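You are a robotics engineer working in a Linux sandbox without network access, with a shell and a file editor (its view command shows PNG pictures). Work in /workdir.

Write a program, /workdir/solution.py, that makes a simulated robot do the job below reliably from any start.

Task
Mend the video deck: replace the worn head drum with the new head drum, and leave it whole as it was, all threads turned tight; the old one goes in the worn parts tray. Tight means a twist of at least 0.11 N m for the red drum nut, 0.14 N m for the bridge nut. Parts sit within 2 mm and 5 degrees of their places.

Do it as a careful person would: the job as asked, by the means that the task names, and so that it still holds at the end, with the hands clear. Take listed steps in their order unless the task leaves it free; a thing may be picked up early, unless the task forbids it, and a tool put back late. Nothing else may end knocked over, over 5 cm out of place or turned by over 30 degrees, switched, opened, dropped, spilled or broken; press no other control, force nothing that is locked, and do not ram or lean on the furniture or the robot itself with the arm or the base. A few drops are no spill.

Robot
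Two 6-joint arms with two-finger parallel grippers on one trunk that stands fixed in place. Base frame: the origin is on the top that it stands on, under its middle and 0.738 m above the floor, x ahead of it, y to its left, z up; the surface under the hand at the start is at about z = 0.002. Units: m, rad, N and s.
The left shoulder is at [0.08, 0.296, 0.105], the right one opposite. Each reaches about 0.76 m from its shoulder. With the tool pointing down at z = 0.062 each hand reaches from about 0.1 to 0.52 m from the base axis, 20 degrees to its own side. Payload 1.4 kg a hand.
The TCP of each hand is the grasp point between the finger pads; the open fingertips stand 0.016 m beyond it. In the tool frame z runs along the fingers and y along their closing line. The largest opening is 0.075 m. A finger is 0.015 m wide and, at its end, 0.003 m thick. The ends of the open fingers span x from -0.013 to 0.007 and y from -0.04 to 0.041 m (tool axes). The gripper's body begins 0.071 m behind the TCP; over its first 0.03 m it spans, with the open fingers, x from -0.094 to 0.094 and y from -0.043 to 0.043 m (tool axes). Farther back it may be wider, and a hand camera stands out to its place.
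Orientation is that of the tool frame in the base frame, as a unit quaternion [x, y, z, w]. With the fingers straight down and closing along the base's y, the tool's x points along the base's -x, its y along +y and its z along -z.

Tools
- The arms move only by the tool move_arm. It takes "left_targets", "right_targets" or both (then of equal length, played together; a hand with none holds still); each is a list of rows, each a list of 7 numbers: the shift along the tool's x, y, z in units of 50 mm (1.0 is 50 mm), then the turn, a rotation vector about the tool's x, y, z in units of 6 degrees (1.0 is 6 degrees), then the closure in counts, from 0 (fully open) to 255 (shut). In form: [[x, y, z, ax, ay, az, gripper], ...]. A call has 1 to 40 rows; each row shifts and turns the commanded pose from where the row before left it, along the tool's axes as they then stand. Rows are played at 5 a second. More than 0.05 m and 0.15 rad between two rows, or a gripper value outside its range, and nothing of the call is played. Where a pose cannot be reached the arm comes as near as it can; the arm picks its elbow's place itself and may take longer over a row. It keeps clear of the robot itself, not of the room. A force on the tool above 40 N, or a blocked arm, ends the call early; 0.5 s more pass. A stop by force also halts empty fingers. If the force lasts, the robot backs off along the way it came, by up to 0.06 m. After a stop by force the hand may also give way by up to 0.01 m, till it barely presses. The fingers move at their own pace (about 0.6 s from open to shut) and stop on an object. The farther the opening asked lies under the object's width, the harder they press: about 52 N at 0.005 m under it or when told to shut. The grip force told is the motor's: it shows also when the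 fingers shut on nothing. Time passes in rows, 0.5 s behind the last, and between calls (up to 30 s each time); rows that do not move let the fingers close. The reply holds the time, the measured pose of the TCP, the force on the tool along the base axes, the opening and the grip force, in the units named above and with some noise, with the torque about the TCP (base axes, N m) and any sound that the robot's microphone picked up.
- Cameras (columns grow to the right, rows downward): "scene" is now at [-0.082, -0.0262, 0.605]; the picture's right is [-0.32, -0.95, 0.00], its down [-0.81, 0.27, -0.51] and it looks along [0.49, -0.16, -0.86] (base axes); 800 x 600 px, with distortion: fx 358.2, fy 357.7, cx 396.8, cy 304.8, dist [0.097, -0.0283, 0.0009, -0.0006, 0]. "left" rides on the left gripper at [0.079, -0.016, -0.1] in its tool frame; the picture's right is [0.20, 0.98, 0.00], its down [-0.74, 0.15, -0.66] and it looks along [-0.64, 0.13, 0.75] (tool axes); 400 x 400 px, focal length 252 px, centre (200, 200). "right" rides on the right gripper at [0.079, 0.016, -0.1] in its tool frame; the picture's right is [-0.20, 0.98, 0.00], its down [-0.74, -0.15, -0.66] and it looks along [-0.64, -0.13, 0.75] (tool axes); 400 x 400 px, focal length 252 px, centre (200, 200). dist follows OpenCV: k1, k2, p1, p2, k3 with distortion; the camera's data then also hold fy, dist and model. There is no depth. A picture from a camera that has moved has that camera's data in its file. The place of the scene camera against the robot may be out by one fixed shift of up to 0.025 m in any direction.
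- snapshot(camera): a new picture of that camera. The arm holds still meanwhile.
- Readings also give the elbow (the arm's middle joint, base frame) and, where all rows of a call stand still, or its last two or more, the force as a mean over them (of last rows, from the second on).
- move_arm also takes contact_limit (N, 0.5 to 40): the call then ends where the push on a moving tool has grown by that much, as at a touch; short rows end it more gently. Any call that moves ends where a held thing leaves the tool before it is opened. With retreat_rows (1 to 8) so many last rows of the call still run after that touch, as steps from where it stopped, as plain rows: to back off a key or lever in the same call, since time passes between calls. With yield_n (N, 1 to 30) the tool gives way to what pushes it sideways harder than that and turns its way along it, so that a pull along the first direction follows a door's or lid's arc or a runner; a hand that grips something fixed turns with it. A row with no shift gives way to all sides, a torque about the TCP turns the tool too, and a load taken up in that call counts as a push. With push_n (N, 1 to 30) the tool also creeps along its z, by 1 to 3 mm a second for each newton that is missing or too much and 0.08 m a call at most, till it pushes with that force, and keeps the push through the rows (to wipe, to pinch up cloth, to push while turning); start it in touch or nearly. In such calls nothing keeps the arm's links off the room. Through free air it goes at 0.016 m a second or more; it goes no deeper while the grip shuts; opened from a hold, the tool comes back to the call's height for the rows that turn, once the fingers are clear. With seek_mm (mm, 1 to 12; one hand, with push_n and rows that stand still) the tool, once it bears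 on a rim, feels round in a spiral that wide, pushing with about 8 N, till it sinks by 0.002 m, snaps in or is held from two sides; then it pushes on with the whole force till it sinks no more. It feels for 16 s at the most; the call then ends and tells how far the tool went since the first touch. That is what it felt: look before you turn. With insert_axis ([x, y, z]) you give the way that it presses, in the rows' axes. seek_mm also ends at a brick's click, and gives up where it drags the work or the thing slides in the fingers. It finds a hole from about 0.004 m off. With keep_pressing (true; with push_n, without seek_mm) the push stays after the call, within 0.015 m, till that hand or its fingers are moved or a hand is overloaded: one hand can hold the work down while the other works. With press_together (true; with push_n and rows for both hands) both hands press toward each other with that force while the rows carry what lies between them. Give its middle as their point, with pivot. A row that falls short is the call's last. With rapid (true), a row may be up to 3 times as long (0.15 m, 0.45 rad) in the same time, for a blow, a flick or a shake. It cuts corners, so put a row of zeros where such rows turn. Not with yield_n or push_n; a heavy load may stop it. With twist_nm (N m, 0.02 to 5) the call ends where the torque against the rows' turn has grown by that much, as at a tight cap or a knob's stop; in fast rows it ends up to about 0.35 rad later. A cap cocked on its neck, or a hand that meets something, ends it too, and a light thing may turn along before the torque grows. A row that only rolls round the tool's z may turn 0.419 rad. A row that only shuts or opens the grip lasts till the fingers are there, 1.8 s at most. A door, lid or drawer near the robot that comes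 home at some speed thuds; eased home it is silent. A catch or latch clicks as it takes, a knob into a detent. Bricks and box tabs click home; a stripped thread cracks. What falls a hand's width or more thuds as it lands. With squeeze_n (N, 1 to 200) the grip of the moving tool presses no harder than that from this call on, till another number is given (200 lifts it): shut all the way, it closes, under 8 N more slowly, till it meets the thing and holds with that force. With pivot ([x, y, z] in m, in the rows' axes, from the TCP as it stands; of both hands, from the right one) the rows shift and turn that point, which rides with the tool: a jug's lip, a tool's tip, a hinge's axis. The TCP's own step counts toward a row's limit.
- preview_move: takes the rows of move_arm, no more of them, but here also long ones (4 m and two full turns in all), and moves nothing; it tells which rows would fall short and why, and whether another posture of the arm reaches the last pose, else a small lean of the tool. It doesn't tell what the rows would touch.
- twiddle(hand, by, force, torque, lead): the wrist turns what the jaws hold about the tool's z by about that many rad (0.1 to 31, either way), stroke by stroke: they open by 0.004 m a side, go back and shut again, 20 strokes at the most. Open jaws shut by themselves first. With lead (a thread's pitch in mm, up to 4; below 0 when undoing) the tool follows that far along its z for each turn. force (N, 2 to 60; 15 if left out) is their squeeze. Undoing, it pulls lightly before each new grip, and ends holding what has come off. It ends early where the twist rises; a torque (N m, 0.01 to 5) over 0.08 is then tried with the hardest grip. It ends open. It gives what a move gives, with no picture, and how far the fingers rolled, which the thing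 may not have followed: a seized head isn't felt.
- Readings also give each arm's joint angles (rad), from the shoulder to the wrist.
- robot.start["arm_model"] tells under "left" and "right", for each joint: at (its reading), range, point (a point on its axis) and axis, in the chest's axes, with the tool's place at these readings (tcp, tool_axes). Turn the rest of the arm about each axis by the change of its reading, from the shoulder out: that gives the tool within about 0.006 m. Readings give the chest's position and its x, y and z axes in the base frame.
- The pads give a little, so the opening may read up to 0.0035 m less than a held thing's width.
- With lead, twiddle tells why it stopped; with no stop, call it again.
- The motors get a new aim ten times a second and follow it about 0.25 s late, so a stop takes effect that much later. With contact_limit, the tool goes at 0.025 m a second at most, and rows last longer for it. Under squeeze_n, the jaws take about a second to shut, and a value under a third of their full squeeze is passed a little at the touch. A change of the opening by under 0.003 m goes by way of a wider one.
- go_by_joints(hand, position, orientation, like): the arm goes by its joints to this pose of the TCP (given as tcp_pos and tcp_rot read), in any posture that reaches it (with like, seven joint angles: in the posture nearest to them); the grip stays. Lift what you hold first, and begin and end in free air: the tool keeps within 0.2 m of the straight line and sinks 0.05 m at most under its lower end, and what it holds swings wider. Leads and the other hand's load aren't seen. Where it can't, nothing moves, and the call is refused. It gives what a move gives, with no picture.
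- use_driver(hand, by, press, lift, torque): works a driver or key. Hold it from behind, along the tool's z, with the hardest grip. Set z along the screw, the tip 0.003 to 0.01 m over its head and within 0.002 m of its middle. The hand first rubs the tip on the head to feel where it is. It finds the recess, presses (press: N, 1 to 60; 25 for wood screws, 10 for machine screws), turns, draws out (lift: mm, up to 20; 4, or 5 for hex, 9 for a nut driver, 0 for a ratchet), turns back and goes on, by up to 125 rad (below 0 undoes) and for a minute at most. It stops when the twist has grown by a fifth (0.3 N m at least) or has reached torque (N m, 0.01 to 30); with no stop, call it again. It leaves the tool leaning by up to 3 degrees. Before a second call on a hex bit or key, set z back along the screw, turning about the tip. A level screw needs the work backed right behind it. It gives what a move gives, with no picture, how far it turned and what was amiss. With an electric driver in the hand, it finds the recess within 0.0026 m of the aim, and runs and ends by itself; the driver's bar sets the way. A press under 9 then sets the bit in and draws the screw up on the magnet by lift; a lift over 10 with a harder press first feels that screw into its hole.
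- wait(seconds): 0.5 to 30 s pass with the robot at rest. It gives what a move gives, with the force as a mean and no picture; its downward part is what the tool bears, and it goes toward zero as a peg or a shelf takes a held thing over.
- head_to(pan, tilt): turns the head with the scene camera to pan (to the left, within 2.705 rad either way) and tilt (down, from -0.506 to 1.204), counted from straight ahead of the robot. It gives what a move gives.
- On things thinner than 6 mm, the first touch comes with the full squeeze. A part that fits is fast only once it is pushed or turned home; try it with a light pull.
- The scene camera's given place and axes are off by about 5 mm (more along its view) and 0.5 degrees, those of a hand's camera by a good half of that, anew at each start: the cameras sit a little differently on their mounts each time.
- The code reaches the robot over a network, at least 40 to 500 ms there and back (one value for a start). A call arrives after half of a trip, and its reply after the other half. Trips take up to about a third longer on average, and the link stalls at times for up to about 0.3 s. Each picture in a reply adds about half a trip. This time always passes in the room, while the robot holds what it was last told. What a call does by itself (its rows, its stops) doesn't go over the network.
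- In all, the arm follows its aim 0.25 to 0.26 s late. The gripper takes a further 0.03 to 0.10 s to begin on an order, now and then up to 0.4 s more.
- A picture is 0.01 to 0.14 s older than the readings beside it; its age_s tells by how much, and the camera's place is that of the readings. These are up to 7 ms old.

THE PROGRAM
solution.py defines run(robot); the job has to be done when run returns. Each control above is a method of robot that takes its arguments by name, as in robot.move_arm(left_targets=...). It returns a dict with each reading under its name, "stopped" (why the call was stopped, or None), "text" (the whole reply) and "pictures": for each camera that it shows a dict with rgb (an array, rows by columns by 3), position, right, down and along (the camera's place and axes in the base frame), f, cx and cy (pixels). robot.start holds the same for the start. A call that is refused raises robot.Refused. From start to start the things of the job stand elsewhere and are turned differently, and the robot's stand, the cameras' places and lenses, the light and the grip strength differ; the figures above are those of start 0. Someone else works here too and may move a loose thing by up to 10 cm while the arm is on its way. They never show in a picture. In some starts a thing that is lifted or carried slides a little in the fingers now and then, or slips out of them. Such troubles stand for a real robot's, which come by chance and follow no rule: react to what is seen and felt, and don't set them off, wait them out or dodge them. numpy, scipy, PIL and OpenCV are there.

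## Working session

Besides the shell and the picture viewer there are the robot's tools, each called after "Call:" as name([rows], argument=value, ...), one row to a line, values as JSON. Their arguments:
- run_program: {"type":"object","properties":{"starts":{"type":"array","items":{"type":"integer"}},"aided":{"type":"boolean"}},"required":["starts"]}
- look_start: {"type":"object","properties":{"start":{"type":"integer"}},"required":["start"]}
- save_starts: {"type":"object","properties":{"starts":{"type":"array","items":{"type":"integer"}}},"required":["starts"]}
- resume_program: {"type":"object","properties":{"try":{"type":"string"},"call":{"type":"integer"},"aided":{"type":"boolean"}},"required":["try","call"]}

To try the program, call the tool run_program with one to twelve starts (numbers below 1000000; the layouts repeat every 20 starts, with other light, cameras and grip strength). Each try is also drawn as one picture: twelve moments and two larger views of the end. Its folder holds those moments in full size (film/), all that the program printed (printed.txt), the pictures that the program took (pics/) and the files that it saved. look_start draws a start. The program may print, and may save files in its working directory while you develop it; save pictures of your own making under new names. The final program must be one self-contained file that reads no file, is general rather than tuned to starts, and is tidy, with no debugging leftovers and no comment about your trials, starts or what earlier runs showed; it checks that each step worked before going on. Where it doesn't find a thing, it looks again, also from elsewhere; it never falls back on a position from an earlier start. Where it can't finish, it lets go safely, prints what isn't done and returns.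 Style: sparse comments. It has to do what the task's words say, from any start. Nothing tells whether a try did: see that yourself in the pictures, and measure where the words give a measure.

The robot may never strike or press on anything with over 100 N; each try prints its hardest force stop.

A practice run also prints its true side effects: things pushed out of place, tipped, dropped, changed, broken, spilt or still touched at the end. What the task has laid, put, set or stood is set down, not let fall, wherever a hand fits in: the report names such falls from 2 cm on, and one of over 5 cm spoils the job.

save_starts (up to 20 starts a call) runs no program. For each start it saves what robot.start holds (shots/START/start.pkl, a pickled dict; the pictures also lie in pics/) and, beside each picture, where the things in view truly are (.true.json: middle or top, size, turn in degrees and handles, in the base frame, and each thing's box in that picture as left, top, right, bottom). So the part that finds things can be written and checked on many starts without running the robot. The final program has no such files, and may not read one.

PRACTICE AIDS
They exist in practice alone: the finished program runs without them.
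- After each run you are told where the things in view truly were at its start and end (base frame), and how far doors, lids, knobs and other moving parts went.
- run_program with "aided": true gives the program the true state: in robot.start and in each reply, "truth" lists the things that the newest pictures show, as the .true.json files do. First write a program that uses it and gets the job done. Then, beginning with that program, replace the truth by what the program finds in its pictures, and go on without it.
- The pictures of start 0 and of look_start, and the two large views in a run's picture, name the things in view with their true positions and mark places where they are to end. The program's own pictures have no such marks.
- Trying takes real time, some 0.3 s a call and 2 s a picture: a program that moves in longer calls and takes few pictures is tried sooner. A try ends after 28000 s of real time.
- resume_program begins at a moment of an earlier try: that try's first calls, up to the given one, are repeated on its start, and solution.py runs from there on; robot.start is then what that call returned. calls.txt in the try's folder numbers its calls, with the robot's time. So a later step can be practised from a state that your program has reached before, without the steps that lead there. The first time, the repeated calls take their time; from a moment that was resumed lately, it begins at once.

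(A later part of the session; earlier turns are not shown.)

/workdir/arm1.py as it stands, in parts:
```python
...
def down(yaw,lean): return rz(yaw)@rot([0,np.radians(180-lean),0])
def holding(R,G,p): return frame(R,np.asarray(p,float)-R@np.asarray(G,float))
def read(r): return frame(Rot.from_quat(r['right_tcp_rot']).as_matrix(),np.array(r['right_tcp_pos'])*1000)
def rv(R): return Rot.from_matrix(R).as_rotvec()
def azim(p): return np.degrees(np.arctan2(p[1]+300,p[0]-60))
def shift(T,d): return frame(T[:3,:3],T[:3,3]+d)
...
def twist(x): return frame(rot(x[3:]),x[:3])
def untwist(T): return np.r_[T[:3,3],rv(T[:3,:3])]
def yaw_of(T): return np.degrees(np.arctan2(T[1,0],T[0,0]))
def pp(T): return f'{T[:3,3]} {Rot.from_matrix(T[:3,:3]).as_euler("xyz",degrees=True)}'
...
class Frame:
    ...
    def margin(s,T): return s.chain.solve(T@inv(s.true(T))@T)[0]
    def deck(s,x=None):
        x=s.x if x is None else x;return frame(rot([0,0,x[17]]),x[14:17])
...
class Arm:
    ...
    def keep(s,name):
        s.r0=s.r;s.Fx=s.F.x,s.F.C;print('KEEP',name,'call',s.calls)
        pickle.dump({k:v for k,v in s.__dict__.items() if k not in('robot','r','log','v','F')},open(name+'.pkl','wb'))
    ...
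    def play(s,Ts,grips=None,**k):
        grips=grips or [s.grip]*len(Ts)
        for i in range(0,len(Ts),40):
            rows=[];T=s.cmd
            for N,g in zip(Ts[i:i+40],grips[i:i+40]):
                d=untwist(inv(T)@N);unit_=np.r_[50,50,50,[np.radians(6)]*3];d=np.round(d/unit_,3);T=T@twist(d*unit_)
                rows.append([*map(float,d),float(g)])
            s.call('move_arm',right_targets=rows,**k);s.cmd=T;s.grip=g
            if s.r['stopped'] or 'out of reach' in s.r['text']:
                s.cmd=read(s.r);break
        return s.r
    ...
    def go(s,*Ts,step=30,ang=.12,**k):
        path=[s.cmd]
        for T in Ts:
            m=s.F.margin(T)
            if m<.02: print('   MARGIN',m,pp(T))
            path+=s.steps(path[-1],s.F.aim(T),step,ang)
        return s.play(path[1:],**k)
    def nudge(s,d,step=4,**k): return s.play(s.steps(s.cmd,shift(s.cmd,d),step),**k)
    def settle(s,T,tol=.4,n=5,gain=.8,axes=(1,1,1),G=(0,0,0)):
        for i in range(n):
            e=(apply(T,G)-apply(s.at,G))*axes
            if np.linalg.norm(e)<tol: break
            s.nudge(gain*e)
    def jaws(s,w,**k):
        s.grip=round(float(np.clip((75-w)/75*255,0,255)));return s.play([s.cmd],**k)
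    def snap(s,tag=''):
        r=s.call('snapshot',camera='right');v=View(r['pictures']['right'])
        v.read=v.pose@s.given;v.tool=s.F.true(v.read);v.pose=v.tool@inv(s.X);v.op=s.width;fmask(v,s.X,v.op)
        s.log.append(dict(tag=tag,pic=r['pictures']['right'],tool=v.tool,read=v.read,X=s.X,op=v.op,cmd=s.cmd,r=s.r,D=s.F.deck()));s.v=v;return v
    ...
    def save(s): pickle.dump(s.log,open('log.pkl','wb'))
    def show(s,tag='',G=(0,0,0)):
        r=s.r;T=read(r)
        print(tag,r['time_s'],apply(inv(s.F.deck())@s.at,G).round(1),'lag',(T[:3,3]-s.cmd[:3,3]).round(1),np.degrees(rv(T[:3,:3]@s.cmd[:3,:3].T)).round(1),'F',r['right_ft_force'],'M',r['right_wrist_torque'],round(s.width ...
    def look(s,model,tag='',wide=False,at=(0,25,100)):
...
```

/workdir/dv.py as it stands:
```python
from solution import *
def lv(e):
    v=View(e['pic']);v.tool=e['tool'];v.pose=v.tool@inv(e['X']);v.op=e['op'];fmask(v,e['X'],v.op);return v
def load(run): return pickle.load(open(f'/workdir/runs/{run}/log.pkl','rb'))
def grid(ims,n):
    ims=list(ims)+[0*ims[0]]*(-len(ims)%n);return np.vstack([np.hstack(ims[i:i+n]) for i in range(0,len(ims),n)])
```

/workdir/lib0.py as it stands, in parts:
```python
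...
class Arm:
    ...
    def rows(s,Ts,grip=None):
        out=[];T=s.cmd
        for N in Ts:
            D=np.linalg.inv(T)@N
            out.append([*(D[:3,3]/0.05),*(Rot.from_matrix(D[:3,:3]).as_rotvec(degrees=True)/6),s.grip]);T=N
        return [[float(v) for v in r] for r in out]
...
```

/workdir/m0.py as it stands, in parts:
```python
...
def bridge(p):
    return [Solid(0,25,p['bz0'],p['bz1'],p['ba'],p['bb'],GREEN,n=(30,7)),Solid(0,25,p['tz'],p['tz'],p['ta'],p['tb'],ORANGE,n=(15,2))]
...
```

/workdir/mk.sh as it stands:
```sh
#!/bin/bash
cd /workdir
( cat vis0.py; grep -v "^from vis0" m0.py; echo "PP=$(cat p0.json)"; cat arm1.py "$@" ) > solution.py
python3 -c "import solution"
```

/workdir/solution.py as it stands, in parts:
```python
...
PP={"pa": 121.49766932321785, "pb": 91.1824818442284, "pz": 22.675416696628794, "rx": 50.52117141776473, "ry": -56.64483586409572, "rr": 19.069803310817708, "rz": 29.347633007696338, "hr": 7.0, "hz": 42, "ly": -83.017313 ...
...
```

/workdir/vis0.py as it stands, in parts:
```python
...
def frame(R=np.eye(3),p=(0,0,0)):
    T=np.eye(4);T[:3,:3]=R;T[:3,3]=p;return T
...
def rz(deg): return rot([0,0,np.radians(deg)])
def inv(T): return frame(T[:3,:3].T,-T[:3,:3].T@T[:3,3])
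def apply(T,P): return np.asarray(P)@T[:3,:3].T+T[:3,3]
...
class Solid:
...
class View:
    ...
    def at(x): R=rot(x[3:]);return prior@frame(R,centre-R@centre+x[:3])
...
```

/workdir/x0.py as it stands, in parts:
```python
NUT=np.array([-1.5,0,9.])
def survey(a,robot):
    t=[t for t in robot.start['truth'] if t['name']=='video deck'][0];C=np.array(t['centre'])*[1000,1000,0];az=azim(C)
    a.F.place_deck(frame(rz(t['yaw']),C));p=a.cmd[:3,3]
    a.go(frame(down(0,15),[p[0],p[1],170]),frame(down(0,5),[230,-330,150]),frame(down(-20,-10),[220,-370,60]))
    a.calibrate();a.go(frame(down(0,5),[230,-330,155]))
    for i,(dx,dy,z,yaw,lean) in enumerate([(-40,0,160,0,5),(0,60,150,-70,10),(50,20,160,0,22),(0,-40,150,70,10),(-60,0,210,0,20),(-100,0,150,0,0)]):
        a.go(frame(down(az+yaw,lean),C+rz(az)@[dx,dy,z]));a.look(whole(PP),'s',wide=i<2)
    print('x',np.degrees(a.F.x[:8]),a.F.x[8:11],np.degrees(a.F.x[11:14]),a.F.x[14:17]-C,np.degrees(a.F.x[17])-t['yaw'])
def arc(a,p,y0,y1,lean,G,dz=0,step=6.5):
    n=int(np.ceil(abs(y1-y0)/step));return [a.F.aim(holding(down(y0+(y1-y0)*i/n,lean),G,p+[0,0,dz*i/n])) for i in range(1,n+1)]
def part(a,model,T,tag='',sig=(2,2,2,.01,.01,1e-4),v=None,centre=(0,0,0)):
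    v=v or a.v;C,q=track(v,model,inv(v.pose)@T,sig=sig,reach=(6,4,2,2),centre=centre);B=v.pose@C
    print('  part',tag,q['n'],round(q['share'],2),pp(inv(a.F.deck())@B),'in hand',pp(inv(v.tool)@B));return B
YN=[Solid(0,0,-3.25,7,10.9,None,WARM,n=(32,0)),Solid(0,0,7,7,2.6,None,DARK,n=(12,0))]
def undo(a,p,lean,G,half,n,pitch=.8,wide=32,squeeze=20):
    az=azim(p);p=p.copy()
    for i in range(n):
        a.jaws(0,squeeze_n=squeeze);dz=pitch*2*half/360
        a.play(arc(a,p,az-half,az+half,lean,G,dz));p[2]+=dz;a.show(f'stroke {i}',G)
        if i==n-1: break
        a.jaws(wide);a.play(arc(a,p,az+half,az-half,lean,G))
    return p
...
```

View /workdir/runs/010_start0/film.png

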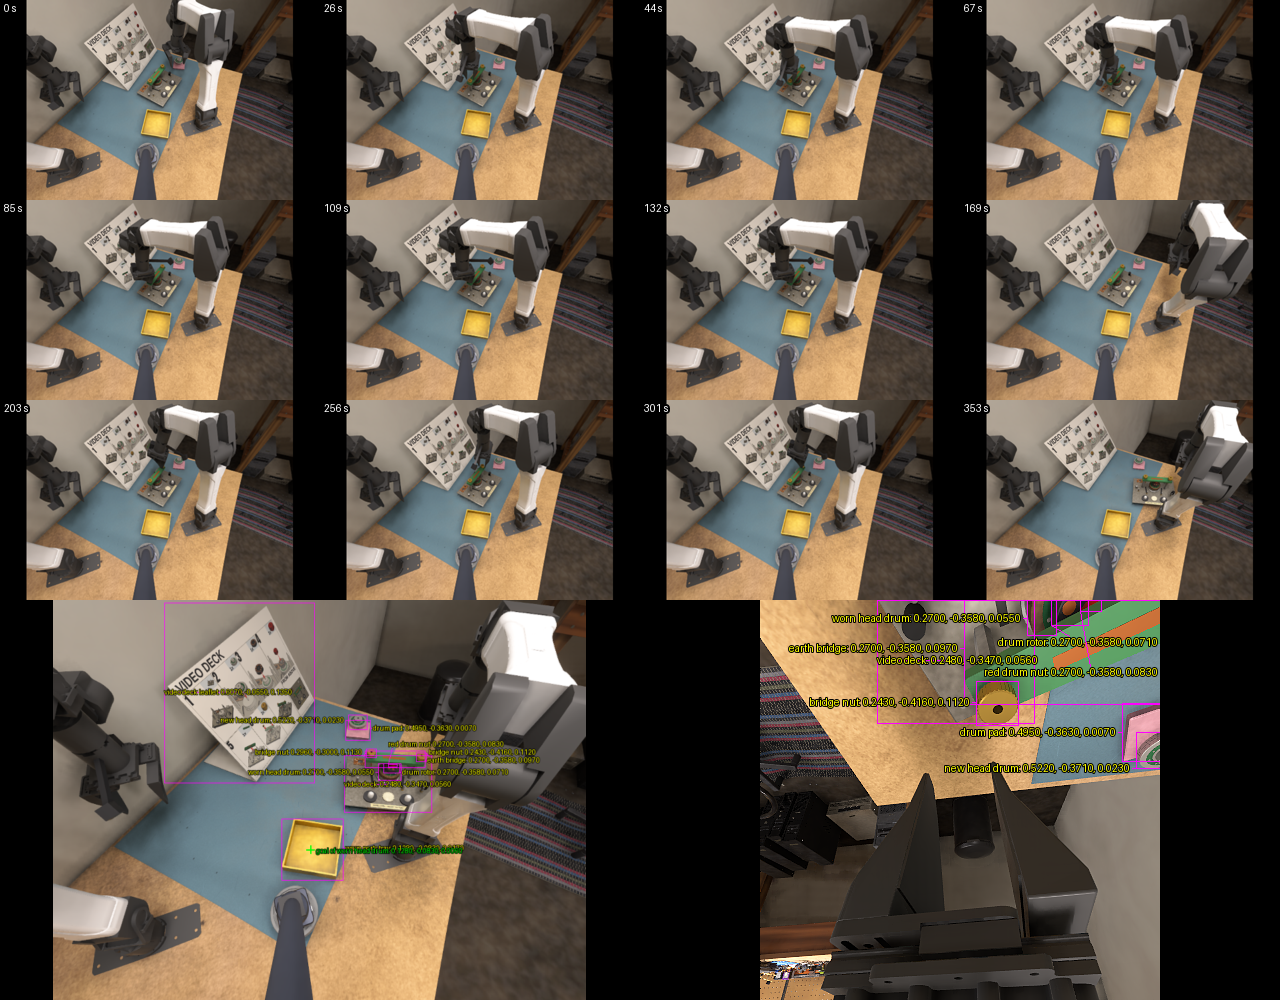

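```bash
cd /workdir; ls -l --time-style=full-iso runs/010_start0 | head -20; ls -l --time-style=full-iso solution.py; sed -n 20,32p runs/010_start0/calls.txt | cut -c1-160; python3 -c "
from dv import *
L=load('010_start0');print([e['tag'] for e in L])
ims=[cv2.resize(L[i]['pic']['rgb'][40:280,80:320,::-1],None,fx=2.6,fy=2.6,interpolation=cv2.INTER_CUBIC) for i in (7,8,12,15)]
cv2.imwrite('v/a.png',grid(ims,2))"
```

```text
total 11424
-rw-r--r-- 1 agent agent     3536 1970-01-01 00:00:00.000000000 +0000 calls.txt
drwxr-xr-x 2 agent agent     4096 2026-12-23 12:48:39.094152874 +0000 film
-rw-r--r-- 1 agent agent  1402085 1970-01-01 00:00:00.000000000 +0000 film.png
-rw-r--r-- 1 agent agent 10181077 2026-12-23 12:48:24.942152277 +0000 log.pkl
-rw-r--r-- 1 agent agent     9109 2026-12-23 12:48:24.942152277 +0000 out.txt
drwxr-xr-x 2 agent agent     4096 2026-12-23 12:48:23.210704206 +0000 pics
-rw-r--r-- 1 agent agent        0 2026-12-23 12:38:37.716641699 +0000 printed.txt
-rw-r--r-- 1 agent agent     8861 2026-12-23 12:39:12.800265992 +0000 s0.pkl
-rw-r--r-- 1 agent agent     8558 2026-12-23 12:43:09.034881740 +0000 s0a.pkl
-rw-r--r-- 1 agent agent     8617 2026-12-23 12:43:43.868468685 +0000 s0b.pkl
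-rw-r--r-- 1 agent agent     8612 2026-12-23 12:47:45.280500587 +0000 s1a.pkl
-rw-r--r-- 1 agent agent     8751 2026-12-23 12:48:24.940833194 +0000 s1b.pkl
-rw-r--r-- 1 agent agent    23347 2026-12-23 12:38:37.194982486 +0000 solution.py
-rw-r--r-- 1 agent agent 23347 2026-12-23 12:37:40.478609969 +0000 solution.py
20 28.3 s move_arm
21 29.1 s move_arm
22 30.0 s move_arm
23 30.9 s move_arm
24 31.8 s move_arm
25 33.2 s move_arm
26 37.9 s move_arm
27 39.0 s move_arm
28 43.6 s move_arm
29 45.1 s move_arm
30 49.6 s move_arm
31 50.8 s move_arm
32 55.3 s move_arm
['cal', 's', 's', 's', 's', 's', 's', 'nut', 'lift', 'lift', 'lift', 'lift', 'lift', 'parked', 'nut', 'lift', 'lift', 'lift', 'lift', 'lift', 'parked']
```

View /workdir/v/a.png

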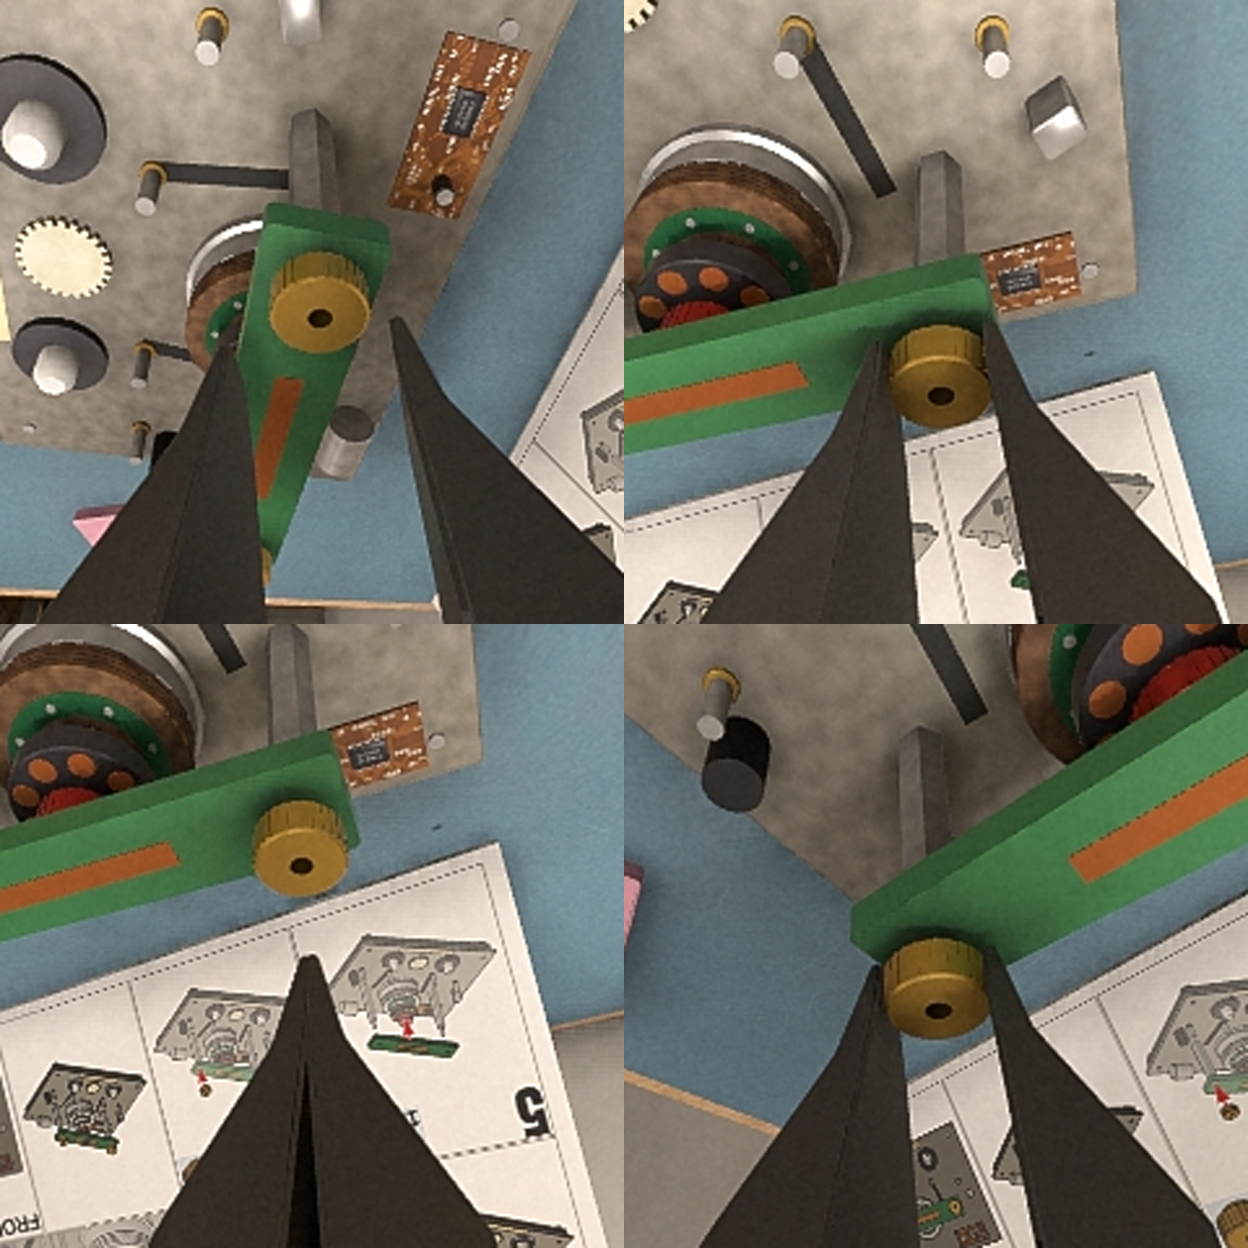

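```bash
cd /workdir; cat > e7.py <<'E'
def cnt(w): return round(float(np.clip((75-w)/75*255,0,255)))
def cycles(a,p,y0,y1,lean,G,n,dz,step,wide=36,**k):
    Ts=[];gs=[];p=p.copy()
    for i in range(n):
        A=arc(a,p,y0,y1,lean,G,dz,step);p[2]+=dz;B=arc(a,p,y1,y0,lean,G,0,step)
        Ts+=[Ts[-1] if Ts else a.cmd]+A+[A[-1]]*2+B+[B[-1]];gs+=[255]*(len(A)+2)+[cnt(wide)]*(len(B)+2)
    a.play(Ts,gs,rapid=True,**k);return p
def run(robot):
    sys.stdout=open('out.txt','w')
    a=Arm(robot,'/workdir/runs/010_start0/s0a.pkl')
    try:
        x=-64;M=deck(PP)+bridge(PP);lean=8;half=60;a.jaws(36)
        p=apply(a.F.deck(),[x,25,115]);az=azim(p);a.go(holding(down(az-half,lean),NUT,p))
        for k,step in enumerate((12,12,15,15,20,20,24,24)):
            D=a.look(M,'nut',at=(x,25,112));B=part(a,YN,D@frame(p=[x,25,p[2]-2]),sig=(.2,.2,3,1e-3,1e-3,1e-4));p=apply(D,[x,25,apply(inv(D),B[:3,3])[2]+2]);print('   nut z',p[2]-2,'deck',pp(a.F.deck()))
            T=holding(down(az-half,lean),NUT,p);a.go(T);a.jaws(0,squeeze_n=20);a.show('grip',NUT);z0=a.at[2,3]
            a.nudge([0,0,10]);a.show('pull',NUT)
            if a.at[2,3]-z0>4:
                print('OFF');a.nudge([0,0,15]);a.look(M,'off');a.keep('off');break
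            a.go(T);a.jaws(36)
            p=cycles(a,p,az-half,az+half,lean,NUT,3,.27,step);a.show('cyc',NUT)
    finally: a.save();sys.stdout.flush()
E
./mk.sh x0.py e7.py
```

```text
(no output)
```

Call:
resume_program(try="010_start0", call=67)

```text
start 0: the program ran to its end; ended at 240 s after 32 calls; force stops 0; side effects: deck nut is still touched; picture: runs/011_start0/film.png
truly, at the start (base frame, m): video deck middle [0.354, -0.177, 0.056], turned -50.0 degrees; new head drum middle [0.522, -0.371, 0.023], turned -13.0 degrees; drum rotor middle [0.373, -0.161, 0.071], turned -50.0 degrees; earth bridge middle [0.373, -0.161, 0.097], turned -50.0 degrees; bridge nut middle [0.332, -0.112, 0.11], turned -50.0 degrees; bridge nut middle [0.414, -0.21, 0.11], turned -50.0 degrees; worn head drum middle [0.373, -0.161, 0.055], turned -50.0 degrees; worn parts tray top [0.128, -0.083, 0.006], turned -28.0 degrees; drum pad middle [0.495, -0.363, 0.007], turned -27.0 degrees; video deck leaflet middle [0.607, -0.055, 0.135], turned -43.0 degrees; worn parts tray middle [0.128, -0.083, 0.017], turned -28.0 degrees
truly, at the end (base frame, m): video deck middle [0.354, -0.177, 0.056], turned -50.0 degrees; new head drum middle [0.522, -0.371, 0.023], turned -13.0 degrees; drum rotor middle [0.373, -0.161, 0.071], turned -50.0 degrees; earth bridge middle [0.373, -0.161, 0.097], turned -50.0 degrees; bridge nut middle [0.335, -0.11, 0.14], turned 90.0 degrees; bridge nut middle [0.414, -0.21, 0.11], turned -50.0 degrees; worn head drum middle [0.373, -0.161, 0.055], turned -50.0 degrees; worn parts tray top [0.128, -0.083, 0.006], turned -28.0 degrees; worn parts tray middle [0.128, -0.083, 0.017], turned -28.0 degrees; video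 deck leaflet middle [0.607, -0.055, 0.135], turned -43.0 degrees; drum pad middle [0.495, -0.363, 0.007], turned -27.0 degrees
```

```bash
cd /workdir; cut -c1-200 runs/011_start0/out.txt
```

```text
look nut 389 0.77 chi 9 res [ 0.56 -0.89  0.88]
  part  47 0.85 [-62.98  24.9  112.17] [-0.  0. -0.] in hand [-4.78 -4.24 13.33] [ 176.82   -7.17 -155.  ]
   nut z 112.3631416541781 deck [ 353.81 -177.64    0.2 ] [  0.    0.  -49.7]
grip 164.6 [-66.   24.2 115.8] lag [-2.4  2.   1.5] [-0.3  0.4  0.2] F [0.7, 1.0, 0.6] M [-0.11, 0.03, -0.03] 21.1 17.7 
pull 165.8 [-66.   23.9 116.2] lag [-2.5  1.9 -8.1] [-0.9  1.3  0.2] F [-3.7, -2.3, -7.1] M [0.05, -0.09, 0.01] 21.1 18.4 
cyc 186.5 [-68.8  27.  115. ] lag [-2.   5.9  0.1] [0.  0.6 0.4] F [1.8, 1.9, 0.7] M [0.01, 0.01, -0.02] 36.0 0.0 
look nut 387 0.78 chi 9 res [ 0.56 -1.06  0.64]
  part  46 0.78 [-62.86  24.83 112.68] [-0.  0. -0.] in hand [-5.35 -4.42 11.56] [ 176.98   -6.97 -155.08]
   nut z 112.86342590239538 deck [ 354.44 -176.84    0.18] [  0.     0.   -49.59]
grip 189.3 [-67.1  24.  116.1] lag [-3.3  2.8  1.4] [-0.4  0.4  0.2] F [-1.8, -0.6, -0.4] M [-0.06, 0.01, 0.0] 21.1 18.5 
pull 190.6 [-66.8  23.9 116.9] lag [-3.   2.6 -7.9] [-1.1  1.5  0.3] F [-7.3, -4.2, -8.5] M [0.11, -0.16, -0.02] 21.3 19.6 
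cyc 211.9 [-69.5  29.4 115.3] lag [-0.7  8.1 -0.2] [0.  0.3 0.6] F [2.1, 0.1, -0.3] M [0.0, 0.02, 0.06] 36.0 0.1 
look nut 383 0.8 chi 5 res [ 0.33 -0.78  0.58]
  part  41 0.71 [-63.2   24.78 113.61] [-0.  0. -0.] in hand [-4.74 -6.93 10.99] [ 176.72   -7.05 -154.95]
   nut z 113.79924202725213 deck [ 354.88 -176.25    0.19] [  0.     0.   -49.51]
grip 214.8 [-68.5  23.8 115.2] lag [-4.   3.6 -0.5] [-0.9  0.7  0.1] F [2.1, 1.0, -0.2] M [-0.03, 0.04, 0.03] 21.1 19.2 
pull 216.0 [-68.7  23.5 115.7] lag [ -4.2   3.6 -10.1] [-1.3  1.4  0.2] F [-4.4, -3.2, -8.5] M [0.1, -0.11, 0.06] 21.3 19.5 
cyc 234.3 [-69.9  28.1 116. ] lag [-1.7  7.3 -0.4] [0.3 0.2 0.5] F [4.4, 3.7, 1.3] M [0.02, 0.08, 0.07] 36.4 0.0 
look nut 386 0.81 chi 3 res [ 0.24 -0.56  0.52]
  part  44 0.7 [-63.44  24.88 114.05] [-0.  0. -0.] in hand [-5.96 -5.73 11.15] [ 176.72   -6.95 -155.21]
   nut z 114.24521653943356 deck [ 355.14 -175.83    0.19] [  0.     0.   -49.46]
grip 237.1 [-69.5  23.8 115.7] lag [-4.6  4.1 -0.4] [-0.7  0.7  0.1] F [0.6, 0.4, -0.6] M [-0.05, 0.04, 0.03] 21.1 17.4 
pull 238.4 [-69.1  26.8 124.1] lag [-2.1  5.7 -1.9] [-0.3 -0.   0.2] F [-1.5, -0.9, -1.9] M [-0.01, -0.04, 0.0] 21.1 17.1 
OFF
look off 403 0.78 chi 1 res [-0.05  0.02 -0.11]
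KEEP off call 99
```

```bash
cd /workdir; cat > e8.py <<'E'
def cnt(w): return round(float(np.clip((75-w)/75*255,0,255)))
def run(robot):
    sys.stdout=open('out.txt','w')
    a=Arm(robot)
    try:
        p=a.cmd[:3,3];a.go(frame(down(0,15),[p[0],p[1],170]),frame(down(0,5),[250,-380,150]))
        p=np.array([330,-480,115.]);az=azim(p);lean=8;half=60;T=holding(down(az-half,lean),NUT,p)
        a.go(shift(T,[0,0,40]),T);a.show('start')
        def probe(tag):
            a.show(tag);o=[]
            for s in(1,-1):
                a.go(shift(T,s*np.array([8,8,8])),T,step=5);o.append(untwist(inv(a.cmd)@read(a.r)))
                o[-1]=np.r_[read(a.r)[:3,3]-a.cmd[:3,3],np.degrees(rv(read(a.r)[:3,:3]@a.cmd[:3,:3].T))]
            print('    centre',np.mean(o,0),'band',(o[0]-o[1])/2)
        probe('start')
        for name,step,rapid,grip in(('slow',8,False,False),('slow+grip',8,False,True),('rapid12',12,True,False),('rapid12+grip',12,True,True),('rapid20',20,True,False)):
            Ts=[];gs=[]
            for i in range(3):
                A=arc(a,p,az-half,az+half,lean,NUT,0,step);B=arc(a,p,az+half,az-half,lean,NUT,0,step)
                Ts+=[Ts[-1] if Ts else a.cmd]+A+[A[-1]]*2+B+[B[-1]];gs+=[255 if grip else a.grip]*(len(A)+2)+[cnt(36) if grip else a.grip]*(len(B)+2)
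            a.play(Ts,gs,**({'rapid':True} if rapid else {}));probe(name)
        for i in range(12): a.play(arc(a,p,az-half+i*5,az-half+i*5+5,lean,NUT))
        a.play(arc(a,p,az,az-half,lean,NUT));probe('many calls')
        print(a.r['text'])
    finally: a.save();sys.stdout.flush()
E
./mk.sh x0.py e8.py
```

```text
(no output)
```

Call:
run_program(starts=[0])

```text
start 0: the program ran to its end; ended at 138 s after 41 calls; force stops 0; side effects: none; picture: runs/012_start0/film.png
truly, at the start (base frame, m): video deck middle [0.354, -0.177, 0.056], turned -50.0 degrees; new head drum middle [0.522, -0.371, 0.023], turned -13.0 degrees; drum rotor middle [0.373, -0.161, 0.071], turned -50.0 degrees; earth bridge middle [0.373, -0.161, 0.097], turned -50.0 degrees; bridge nut middle [0.332, -0.112, 0.11], turned -50.0 degrees; bridge nut middle [0.414, -0.21, 0.11], turned -50.0 degrees; worn head drum middle [0.373, -0.161, 0.055], turned -50.0 degrees; worn parts tray top [0.128, -0.083, 0.006], turned -28.0 degrees; drum pad middle [0.495, -0.363, 0.007], turned -27.0 degrees; video deck leaflet middle [0.607, -0.055, 0.135], turned -43.0 degrees; worn parts tray middle [0.128, -0.083, 0.017], turned -28.0 degrees
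truly, at the end (base frame, m): video deck middle [0.354, -0.177, 0.056], turned -50.0 degrees; new head drum middle [0.522, -0.371, 0.023], turned -13.0 degrees; drum rotor middle [0.373, -0.161, 0.071], turned -50.0 degrees; earth bridge middle [0.373, -0.161, 0.097], turned -50.0 degrees; bridge nut middle [0.332, -0.112, 0.11], turned -50.0 degrees; bridge nut middle [0.414, -0.21, 0.11], turned -50.0 degrees; worn head drum middle [0.373, -0.161, 0.055], turned -50.0 degrees; worn parts tray top [0.128, -0.083, 0.006], turned -28.0 degrees; drum pad middle [0.495, -0.363, 0.007], turned -27.0 degrees; worn parts tray middle [0.128, -0.083, 0.017], turned -28.0 degrees; video deck leaflet middle [0.607, -0.055, 0.135], turned -43.0 degrees
```

```bash
cd /workdir; cut -c1-200 runs/012_start0/out.txt | grep -v "^left"
```

```text
start 6.3 [ 331.  -477.   124.3] lag [0.8 0.3 0.6] [ 0.1 -0.   0.2] F [-0.2, 1.2, 0.5] M [-0.02, 0.03, 0.09] 75.0 0.1 
start 6.3 [ 331.  -477.   124.3] lag [0.8 0.3 0.6] [ 0.1 -0.   0.2] F [-0.2, 1.2, 0.5] M [-0.02, 0.03, 0.09] 75.0 0.1 
    centre [-0.77  0.34 -1.36  0.22  0.21 -0.14] band [ 1.1   0.55  1.35 -0.   -0.01 -0.08]
slow 32.9 [ 333.3 -477.8  122.7] lag [ 3.1 -0.5 -1. ] [-0.   0.   0.2] F [1.2, -0.7, 0.1] M [0.06, -0.04, 0.09] 75.0 0.0 
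    centre [ 1.62 -0.39  0.06  0.05  0.06 -0.05] band [ 0.8   1.05  0.15  0.08  0.08 -0.01]
slow+grip 61.5 [ 336.3 -479.5  122.8] lag [ 6.1 -2.2 -0.9] [ 0.  -0.2  0.7] F [3.0, -0.9, 1.0] M [0.03, -0.02, 0.02] 36.0 0.0 
    centre [ 3.42 -1.15 -0.72  0.21  0.08  0.27] band [ 0.8   0.8  -0.2   0.08  0.08 -0.01]
rapid12 81.3 [ 336.7 -479.8  122.9] lag [ 6.5 -2.5 -0.8] [ 0.1 -0.   0.2] F [0.3, 0.0, -0.6] M [-0.04, -0.02, 0.03] 36.0 0.0 
    centre [ 5.17 -2.11 -0.48  0.17  0.02 -0.09] band [ 1.05  0.7   0.15  0.04  0.04 -0.04]
rapid12+grip 102.3 [ 338.5 -480.9  122.2] lag [ 8.3 -3.7 -1.5] [0.3 0.  0.4] F [4.0, -2.8, 1.7] M [0.05, 0.0, 0.07] 36.0 0.1 
    centre [ 6.52 -3.51 -0.57  0.22  0.14 -0.06] band [ 0.7   0.55 -0.65  0.09  0.16 -0.01]
rapid20 117.1 [ 338.5 -481.2  121.8] lag [ 8.3 -3.9 -1.9] [0.  0.1 0.4] F [1.4, -0.5, 0.6] M [0.04, -0.02, 0.01] 36.0 0.1 
    centre [ 6.21 -3.71 -2.1   0.09  0.19  0.02] band [ 0.8   0.6   0.2   0.04  0.11 -0.09]
many calls 134.5 [ 338.2 -482.   121.4] lag [ 8.  -4.7 -2.3] [-0.  -0.1  0.4] F [5.0, -1.2, 1.4] M [0.04, -0.02, 0.0] 36.0 0.0 
    centre [ 7.01 -3.38 -1.99  0.21 -0.02 -0.05] band [ 0.6   1.05 -0.5   0.16  0.08 -0.01]
time_s: 138.3
right_tcp_pos: [0.3366, -0.4817, 0.1222]
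right_tcp_rot: [0.728, 0.682, -0.05, 0.048]
right_ft_force: [-4.3, 0.4, -0.7]
right_wrist_torque: [0.0, -0.01, 0.09]
right_opening: 0.036
right_grasp_force: 0.1
right_joint angles: [-0.634, 0.241, 0.0, 1.548, 1.274, 1.686, 0.997]
right_elbow: [0.1269, -0.3491, 0.3611]
right joints allow a turn about the tool's z of: [1.047, -3.142]
chest position: [-0.0001, 0.0, 0.1051]
chest axes: [[1.0, 0.0, 0.0], [0.0, 1.0, 0.0], [0.0, 0.0, 1.0]]
head pan, tilt: [-0.323, 1.033]
```

```bash
cd /workdir; python3 -c "
from dv import *
ims=[]
for st in (3,8,14,7,21,30):
    L=load(f'008_start{st}');print([e['tag'] for e in L])
"; cat e4.py | head -40
```

```text
['scene', 'cal', 'cal30', 'v', 'v', 'v', 'v', 'v']
['scene', 'cal', 'cal30', 'v', 'v', 'v', 'v', 'v']
['scene', 'cal', 'cal30', 'v', 'v', 'v', 'v', 'v']
['scene', 'cal', 'cal30', 'v', 'v', 'v', 'v', 'v']
['scene', 'cal', 'cal30', 'v', 'v', 'v', 'v', 'v']
['scene', 'cal', 'cal30', 'v', 'v', 'v', 'v', 'v']
def run(robot):
    a=Arm(robot);t0=time.time();print('T0',time.strftime('%X'))
    def tick(tag): print(tag,round(time.time()-t0,1),a.r['time_s'])
    try:
        p=a.cmd[:3,3]
        a.line(frame(down(0,15),[p[0],p[1],175]));tick('up')
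        a.line(frame(down(-50,15),[230,-480,175]));tick('side')
        a.call('head_to',pan=-0.55,tilt=0.85);tick('head')
        r=a.call('snapshot',camera='scene');a.log.append(dict(tag='scene',pic=r['pictures']['scene']));tick('scene')
        a.calibrate();tick('cal');a.jaws(30);tick('jaws');a.snap('cal30');a.jaws(75)
        for (x,y,z,yaw,lean) in[(400,-480,170,-30,15),(450,-380,170,-10,20),(400,-240,170,10,15),(340,-200,160,20,5),(250,-100,160,45,5)]:
            a.line(frame(down(yaw,lean),[x,y,z]),step=35,ang=.14);tick('mv');a.snap('v');tick('snap')
        a.call('wait',seconds=10);tick('wait')
    finally: a.save()
    print('T1',time.strftime('%X'))
```

```bash
cd /workdir; python3 - <<'E'
s=open('arm1.py').read()
s=s.replace("d=untwist(inv(T)@N);unit_=np.r_[50,50,50,[np.radians(6)]*3];d=np.round(d/unit_,3);T=T@twist(d*unit_)\n                rows.append([*map(float,d),float(g)])",
"d=untwist(inv(T)@N);d=np.r_[d[:3].round(1),d[3:].round(4)];T=T@twist(d)\n                rows.append([*map(float,d/np.r_[50,50,50,[np.radians(6)]*3]),float(g)])")
s=s.replace("s.cmd=read(s.r);break","s.cmd=read(s.r);raise RuntimeError('stopped')")
open('arm1.py','w').write(s)
s=open('x0.py').read()
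s=s[:s.index('def undo')]+'''
def cnt(w): return round(float(np.clip((75-w)/75*255,0,255)))
def cycles(a,p,y0,y1,lean,G,n,dz,wide,step=18,**k):
    Ts=[];gs=[];p=p.copy()
    for i in range(n):
        A=arc(a,p,y0,y1,lean,G,dz,step);p[2]+=dz;B=arc(a,p,y1,y0,lean,G,0,step)
        Ts+=[Ts[-1] if Ts else a.cmd]+A+[A[-1]]*2+B+[B[-1]];gs+=[255]*(len(A)+2)+[cnt(wide)]*(len(B)+2)
    a.play(Ts,gs,rapid=True,**k);return p
def plan(a,p,G,rise=6):
    az=azim(p)
    for half in(60,45,35):
        for lean in(0,4,8,12,16,20):
            if all(a.F.margin(holding(down(az+y,lean),G,p+[0,0,rise+(10 if y==0 else 0)]))>.04 for y in(-half,-half/2,0,half/2,half)): return az,half,lean
def undo(a,x,z,M,mod,wide):
    p=apply(a.F.deck(),[x,25,z]);az,half,lean=plan(a,p,NUT);print('plan',az,half,lean);a.jaws(wide,squeeze_n=20)
    T=holding(down(az-half,lean),NUT,p);a.go(shift(T,[0,0,max(20,140-z)]));a.go(shift(T,[0,0,20]))
    p=apply(a.look(M,'nut',at=(x,25,z)),[x,25,z]);T=holding(down(az-half,lean),NUT,p);a.go(T,step=6);a.show('at',NUT);turns=0
    for k in range(14):
        n=2;p=cycles(a,p,az-half,az+half,lean,NUT,n,.8*half/180,wide);turns+=n*half/180;a.show(f'cyc {turns:.2f}',NUT)
        if k%2 and turns<4:
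            D=a.look(M,'nut',at=(x,25,z));part(a,mod,D@frame(p=[x,25,p[2]-2]),sig=(.2,.2,3,1e-3,1e-3,1e-4))
        if turns<3.9: continue
        T=holding(down(az-half,lean),NUT,p);a.jaws(0);z0=a.at[2,3];a.nudge([0,0,9]);a.show('pull',NUT)
        if a.at[2,3]-z0>4: print('OFF',turns);return p,lean,az-half
        a.go(T);a.jaws(wide)
    raise RuntimeError('not off')
def park(a,q,R,G,wide,high=150):
    T=holding(R,G,q);a.go(holding(down(azim(q),8),G,[q[0],q[1],high]),shift(T,[0,0,60]),shift(T,[0,0,6]));a.snap('above')
    for k in range(3): a.nudge([0,0,-3]);a.show('down',G)
    a.jaws(wide);a.show('open',G);a.go(shift(T,[0,0,25]));a.snap('parked');a.go(shift(T,[0,0,60]),holding(down(azim(q),8),G,[q[0],q[1],high]))
def tour(a,M,tag,n=3):
    C=apply(a.F.deck(),[0,25,0]);az=azim(C)
    for dx,dy,z,yaw,lean in[(0,0,150,0,12),(-10,20,145,-60,10),(-10,-20,145,50,10),(-50,0,150,0,25)][:n]:
        a.go(frame(down(az+yaw,lean),C+rz(az)@[dx,dy,z]));a.look(M,tag)
def bare(): return [s for s in deck(PP) if not(s.a==33)]
'''
open('x0.py','w').write(s)
E
cat > e9.py <<'E'
def run(robot):
    sys.stdout=open('out.txt','w')
    a=Arm(robot)
    try:
        tray=np.array([t for t in robot.start['truth'] if t['name']=='worn parts tray' and 'top' in t][0]['top'])*1000
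        survey(a,robot);a.keep('s0');M=deck(PP)+bridge(PP)
        for k,x in enumerate((-64,64)):
            p,lean,yaw=undo(a,x,112,M,YN,36);az=azim(p);a.keep(f'off{k}')
            a.go(holding(down(yaw,lean),NUT,p+[0,0,14]));a.look(M,'lift');a.go(holding(down(az,lean+5),NUT,p+[0,0,28]));a.look(M,'lift')
            q=np.array([230-45*k,-420-10*k,10.]);a.mem[f'nut{k}']=q;park(a,q,down(azim(q),lean),NUT,36)
        tour(a,M,'nonuts');a.keep('s1')
        G=np.array([-1.5,0,7.]);yaw=yaw_of(a.F.deck());R=down(yaw,0);p=apply(a.F.deck(),[-10,25,99]);a.jaws(48)
        a.go(holding(R,G,p+[0,0,30]));p=apply(a.look(M,'bridge'),[-10,25,99]);a.go(holding(R,G,p),step=6);a.settle(holding(R,G,p));a.jaws(0,squeeze_n=25);a.show('grip',G);a.look(M,'held');a.keep('s2')
        for k in range(4): a.nudge([0,0,7]);a.show('lift',G)
        assert a.at[2,3]>120
        a.look(bare(),'bridge up');a.go(holding(R,G,p+[0,0,40]));a.look(bare(),'bridge up')
        q=np.array([290,-500,9.]);a.mem['bridge']=q;park(a,q,down(azim(q)-10,0),G,48);M=deck(PP);tour(a,M,'nobridge');a.keep('s3')
        p,lean,yaw=undo(a,0,85,M,[Solid(0,0,-3,7,12,None,RED,n=(32,0))],38);a.keep('off2')
        a.go(holding(down(yaw,lean),NUT,p+[0,0,14]));a.look(M,'lift');a.go(holding(down(azim(p),8),NUT,p+[0,0,60]));a.look(M,'lift')
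        q=np.array([210,-350,10.]);a.mem['red']=q;park(a,q,down(azim(q),lean),NUT,38);tour(a,M,'nored');a.keep('s4')
        for name,z,wide,q in(('rotor',74.5,58,np.array([150,-510,9.5])),('drum',53,75,tray+[0,0,9])):
            G=NUT;R=down(yaw_of(a.F.deck()),0);p=apply(a.F.deck(),[0,25,z]);a.jaws(wide);a.go(holding(R,G,[p[0],p[1],130]),holding(R,G,p+[0,0,25]))
            p=apply(a.look(M,name,at=(0,25,z)),[0,25,z]);a.go(holding(R,G,p),step=6);a.settle(holding(R,G,p));a.jaws(0,squeeze_n=25);a.show('grip',G);a.look(M,'held')
            for k in range(5): a.nudge([0,0,8]);a.show('lift',G);assert a.cmd[2,3]-read(a.r)[2,3]<12
            a.look(M,name+' up');a.go(holding(R,G,[p[0],p[1],130]));a.look(M,name+' up')
            a.mem[name]=q;park(a,q,down(azim(q),0),G,wide,high=140);M=bare() if name=='drum' else M;tour(a,M,'no'+name,4);a.keep('s'+name)
    except (RuntimeError,AssertionError) as e: import traceback;traceback.print_exc(file=sys.stdout)
    finally: a.save();sys.stdout.flush()
E
./mk.sh x0.py e9.py
```

```text
(no output)
```

Call:
run_program(starts=[0,21], aided=true)

```text
start 0: the program ran to its end; ended at 508 s after 193 calls; force stops 0; side effects: deck nut is still touched; picture: runs/013_start0/film.png
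truly, at the start (base frame, m): video deck middle [0.354, -0.177, 0.056], turned -50.0 degrees; new head drum middle [0.522, -0.371, 0.023], turned -13.0 degrees; drum rotor middle [0.373, -0.161, 0.071], turned -50.0 degrees; earth bridge middle [0.373, -0.161, 0.097], turned -50.0 degrees; bridge nut middle [0.332, -0.112, 0.11], turned -50.0 degrees; bridge nut middle [0.414, -0.21, 0.11], turned -50.0 degrees; worn head drum middle [0.373, -0.161, 0.055], turned -50.0 degrees; worn parts tray top [0.128, -0.083, 0.006], turned -28.0 degrees; drum pad middle [0.495, -0.363, 0.007], turned -27.0 degrees; video deck leaflet middle [0.607, -0.055, 0.135], turned -43.0 degrees; worn parts tray middle [0.128, -0.083, 0.017], turned -28.0 degrees
truly, at the end (base frame, m): video deck middle [0.354, -0.178, 0.056], turned -50.0 degrees; new head drum middle [0.522, -0.371, 0.023], turned -13.0 degrees; drum rotor middle [0.373, -0.162, 0.071], turned -59.0 degrees; earth bridge middle [0.296, -0.504, 0.006], turned -51.0 degrees; red drum nut middle [0.211, -0.348, 0.032], turned 139.0 degrees; bridge nut middle [0.232, -0.417, 0.007], turned 134.0 degrees; bridge nut middle [0.188, -0.428, 0.007], turned 144.0 degrees; worn head drum middle [0.373, -0.162, 0.055], turned -50.0 degrees; worn parts tray top [0.128, -0.083, 0.006], turned -28.0 degrees; worn parts tray middle [0.128, -0.083, 0.017], turned -28.0 degrees; drum pad middle [0.495, -0.363, 0.007], turned -27.0 degrees; video deck leaflet middle [0.607, -0.055, 0.135], turned -43.0 degrees

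start 21: the program ran to its end; ended at 180 s after 70 calls; force stops 0; side effects: deck nut is still touched; picture: runs/013_start21/film.png
truly, at the start (base frame, m): video deck middle [0.407, -0.25, 0.056], turned -60.0 degrees; new head drum middle [0.542, -0.39, 0.022], turned -114.0 degrees; drum rotor middle [0.429, -0.237, 0.071], turned -60.0 degrees; earth bridge middle [0.429, -0.237, 0.097], turned -60.0 degrees; red drum nut middle [0.429, -0.237, 0.083], turned -60.0 degrees; bridge nut middle [0.397, -0.182, 0.11], turned -60.0 degrees; bridge nut middle [0.461, -0.293, 0.11], turned -60.0 degrees; worn head drum middle [0.429, -0.237, 0.055], turned -60.0 degrees; worn parts tray top [0.266, -0.004, 0.006], turned -64.0 degrees; drum pad middle [0.588, -0.391, 0.007], turned -74.0 degrees; worn parts tray middle [0.266, -0.004, 0.017], turned -64.0 degrees; video deck leaflet middle [0.557, 0.052, 0.135], turned -49.0 degrees
truly, at the end (base frame, m): video deck middle [0.407, -0.25, 0.056], turned -60.0 degrees; new head drum middle [0.542, -0.39, 0.022], turned -114.0 degrees; drum rotor middle [0.429, -0.238, 0.071], turned -60.0 degrees; earth bridge middle [0.429, -0.238, 0.097], turned -60.0 degrees; bridge nut middle [0.461, -0.293, 0.11], turned -63.0 degrees; worn head drum middle [0.429, -0.238, 0.055], turned -60.0 degrees; worn parts tray top [0.266, -0.004, 0.006], turned -64.0 degrees; drum pad middle [0.588, -0.391, 0.007], turned -74.0 degrees; worn parts tray middle [0.266, -0.004, 0.017], turned -64.0 degrees; video deck leaflet middle [0.557, 0.052, 0.135], turned -49.0 degrees
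```

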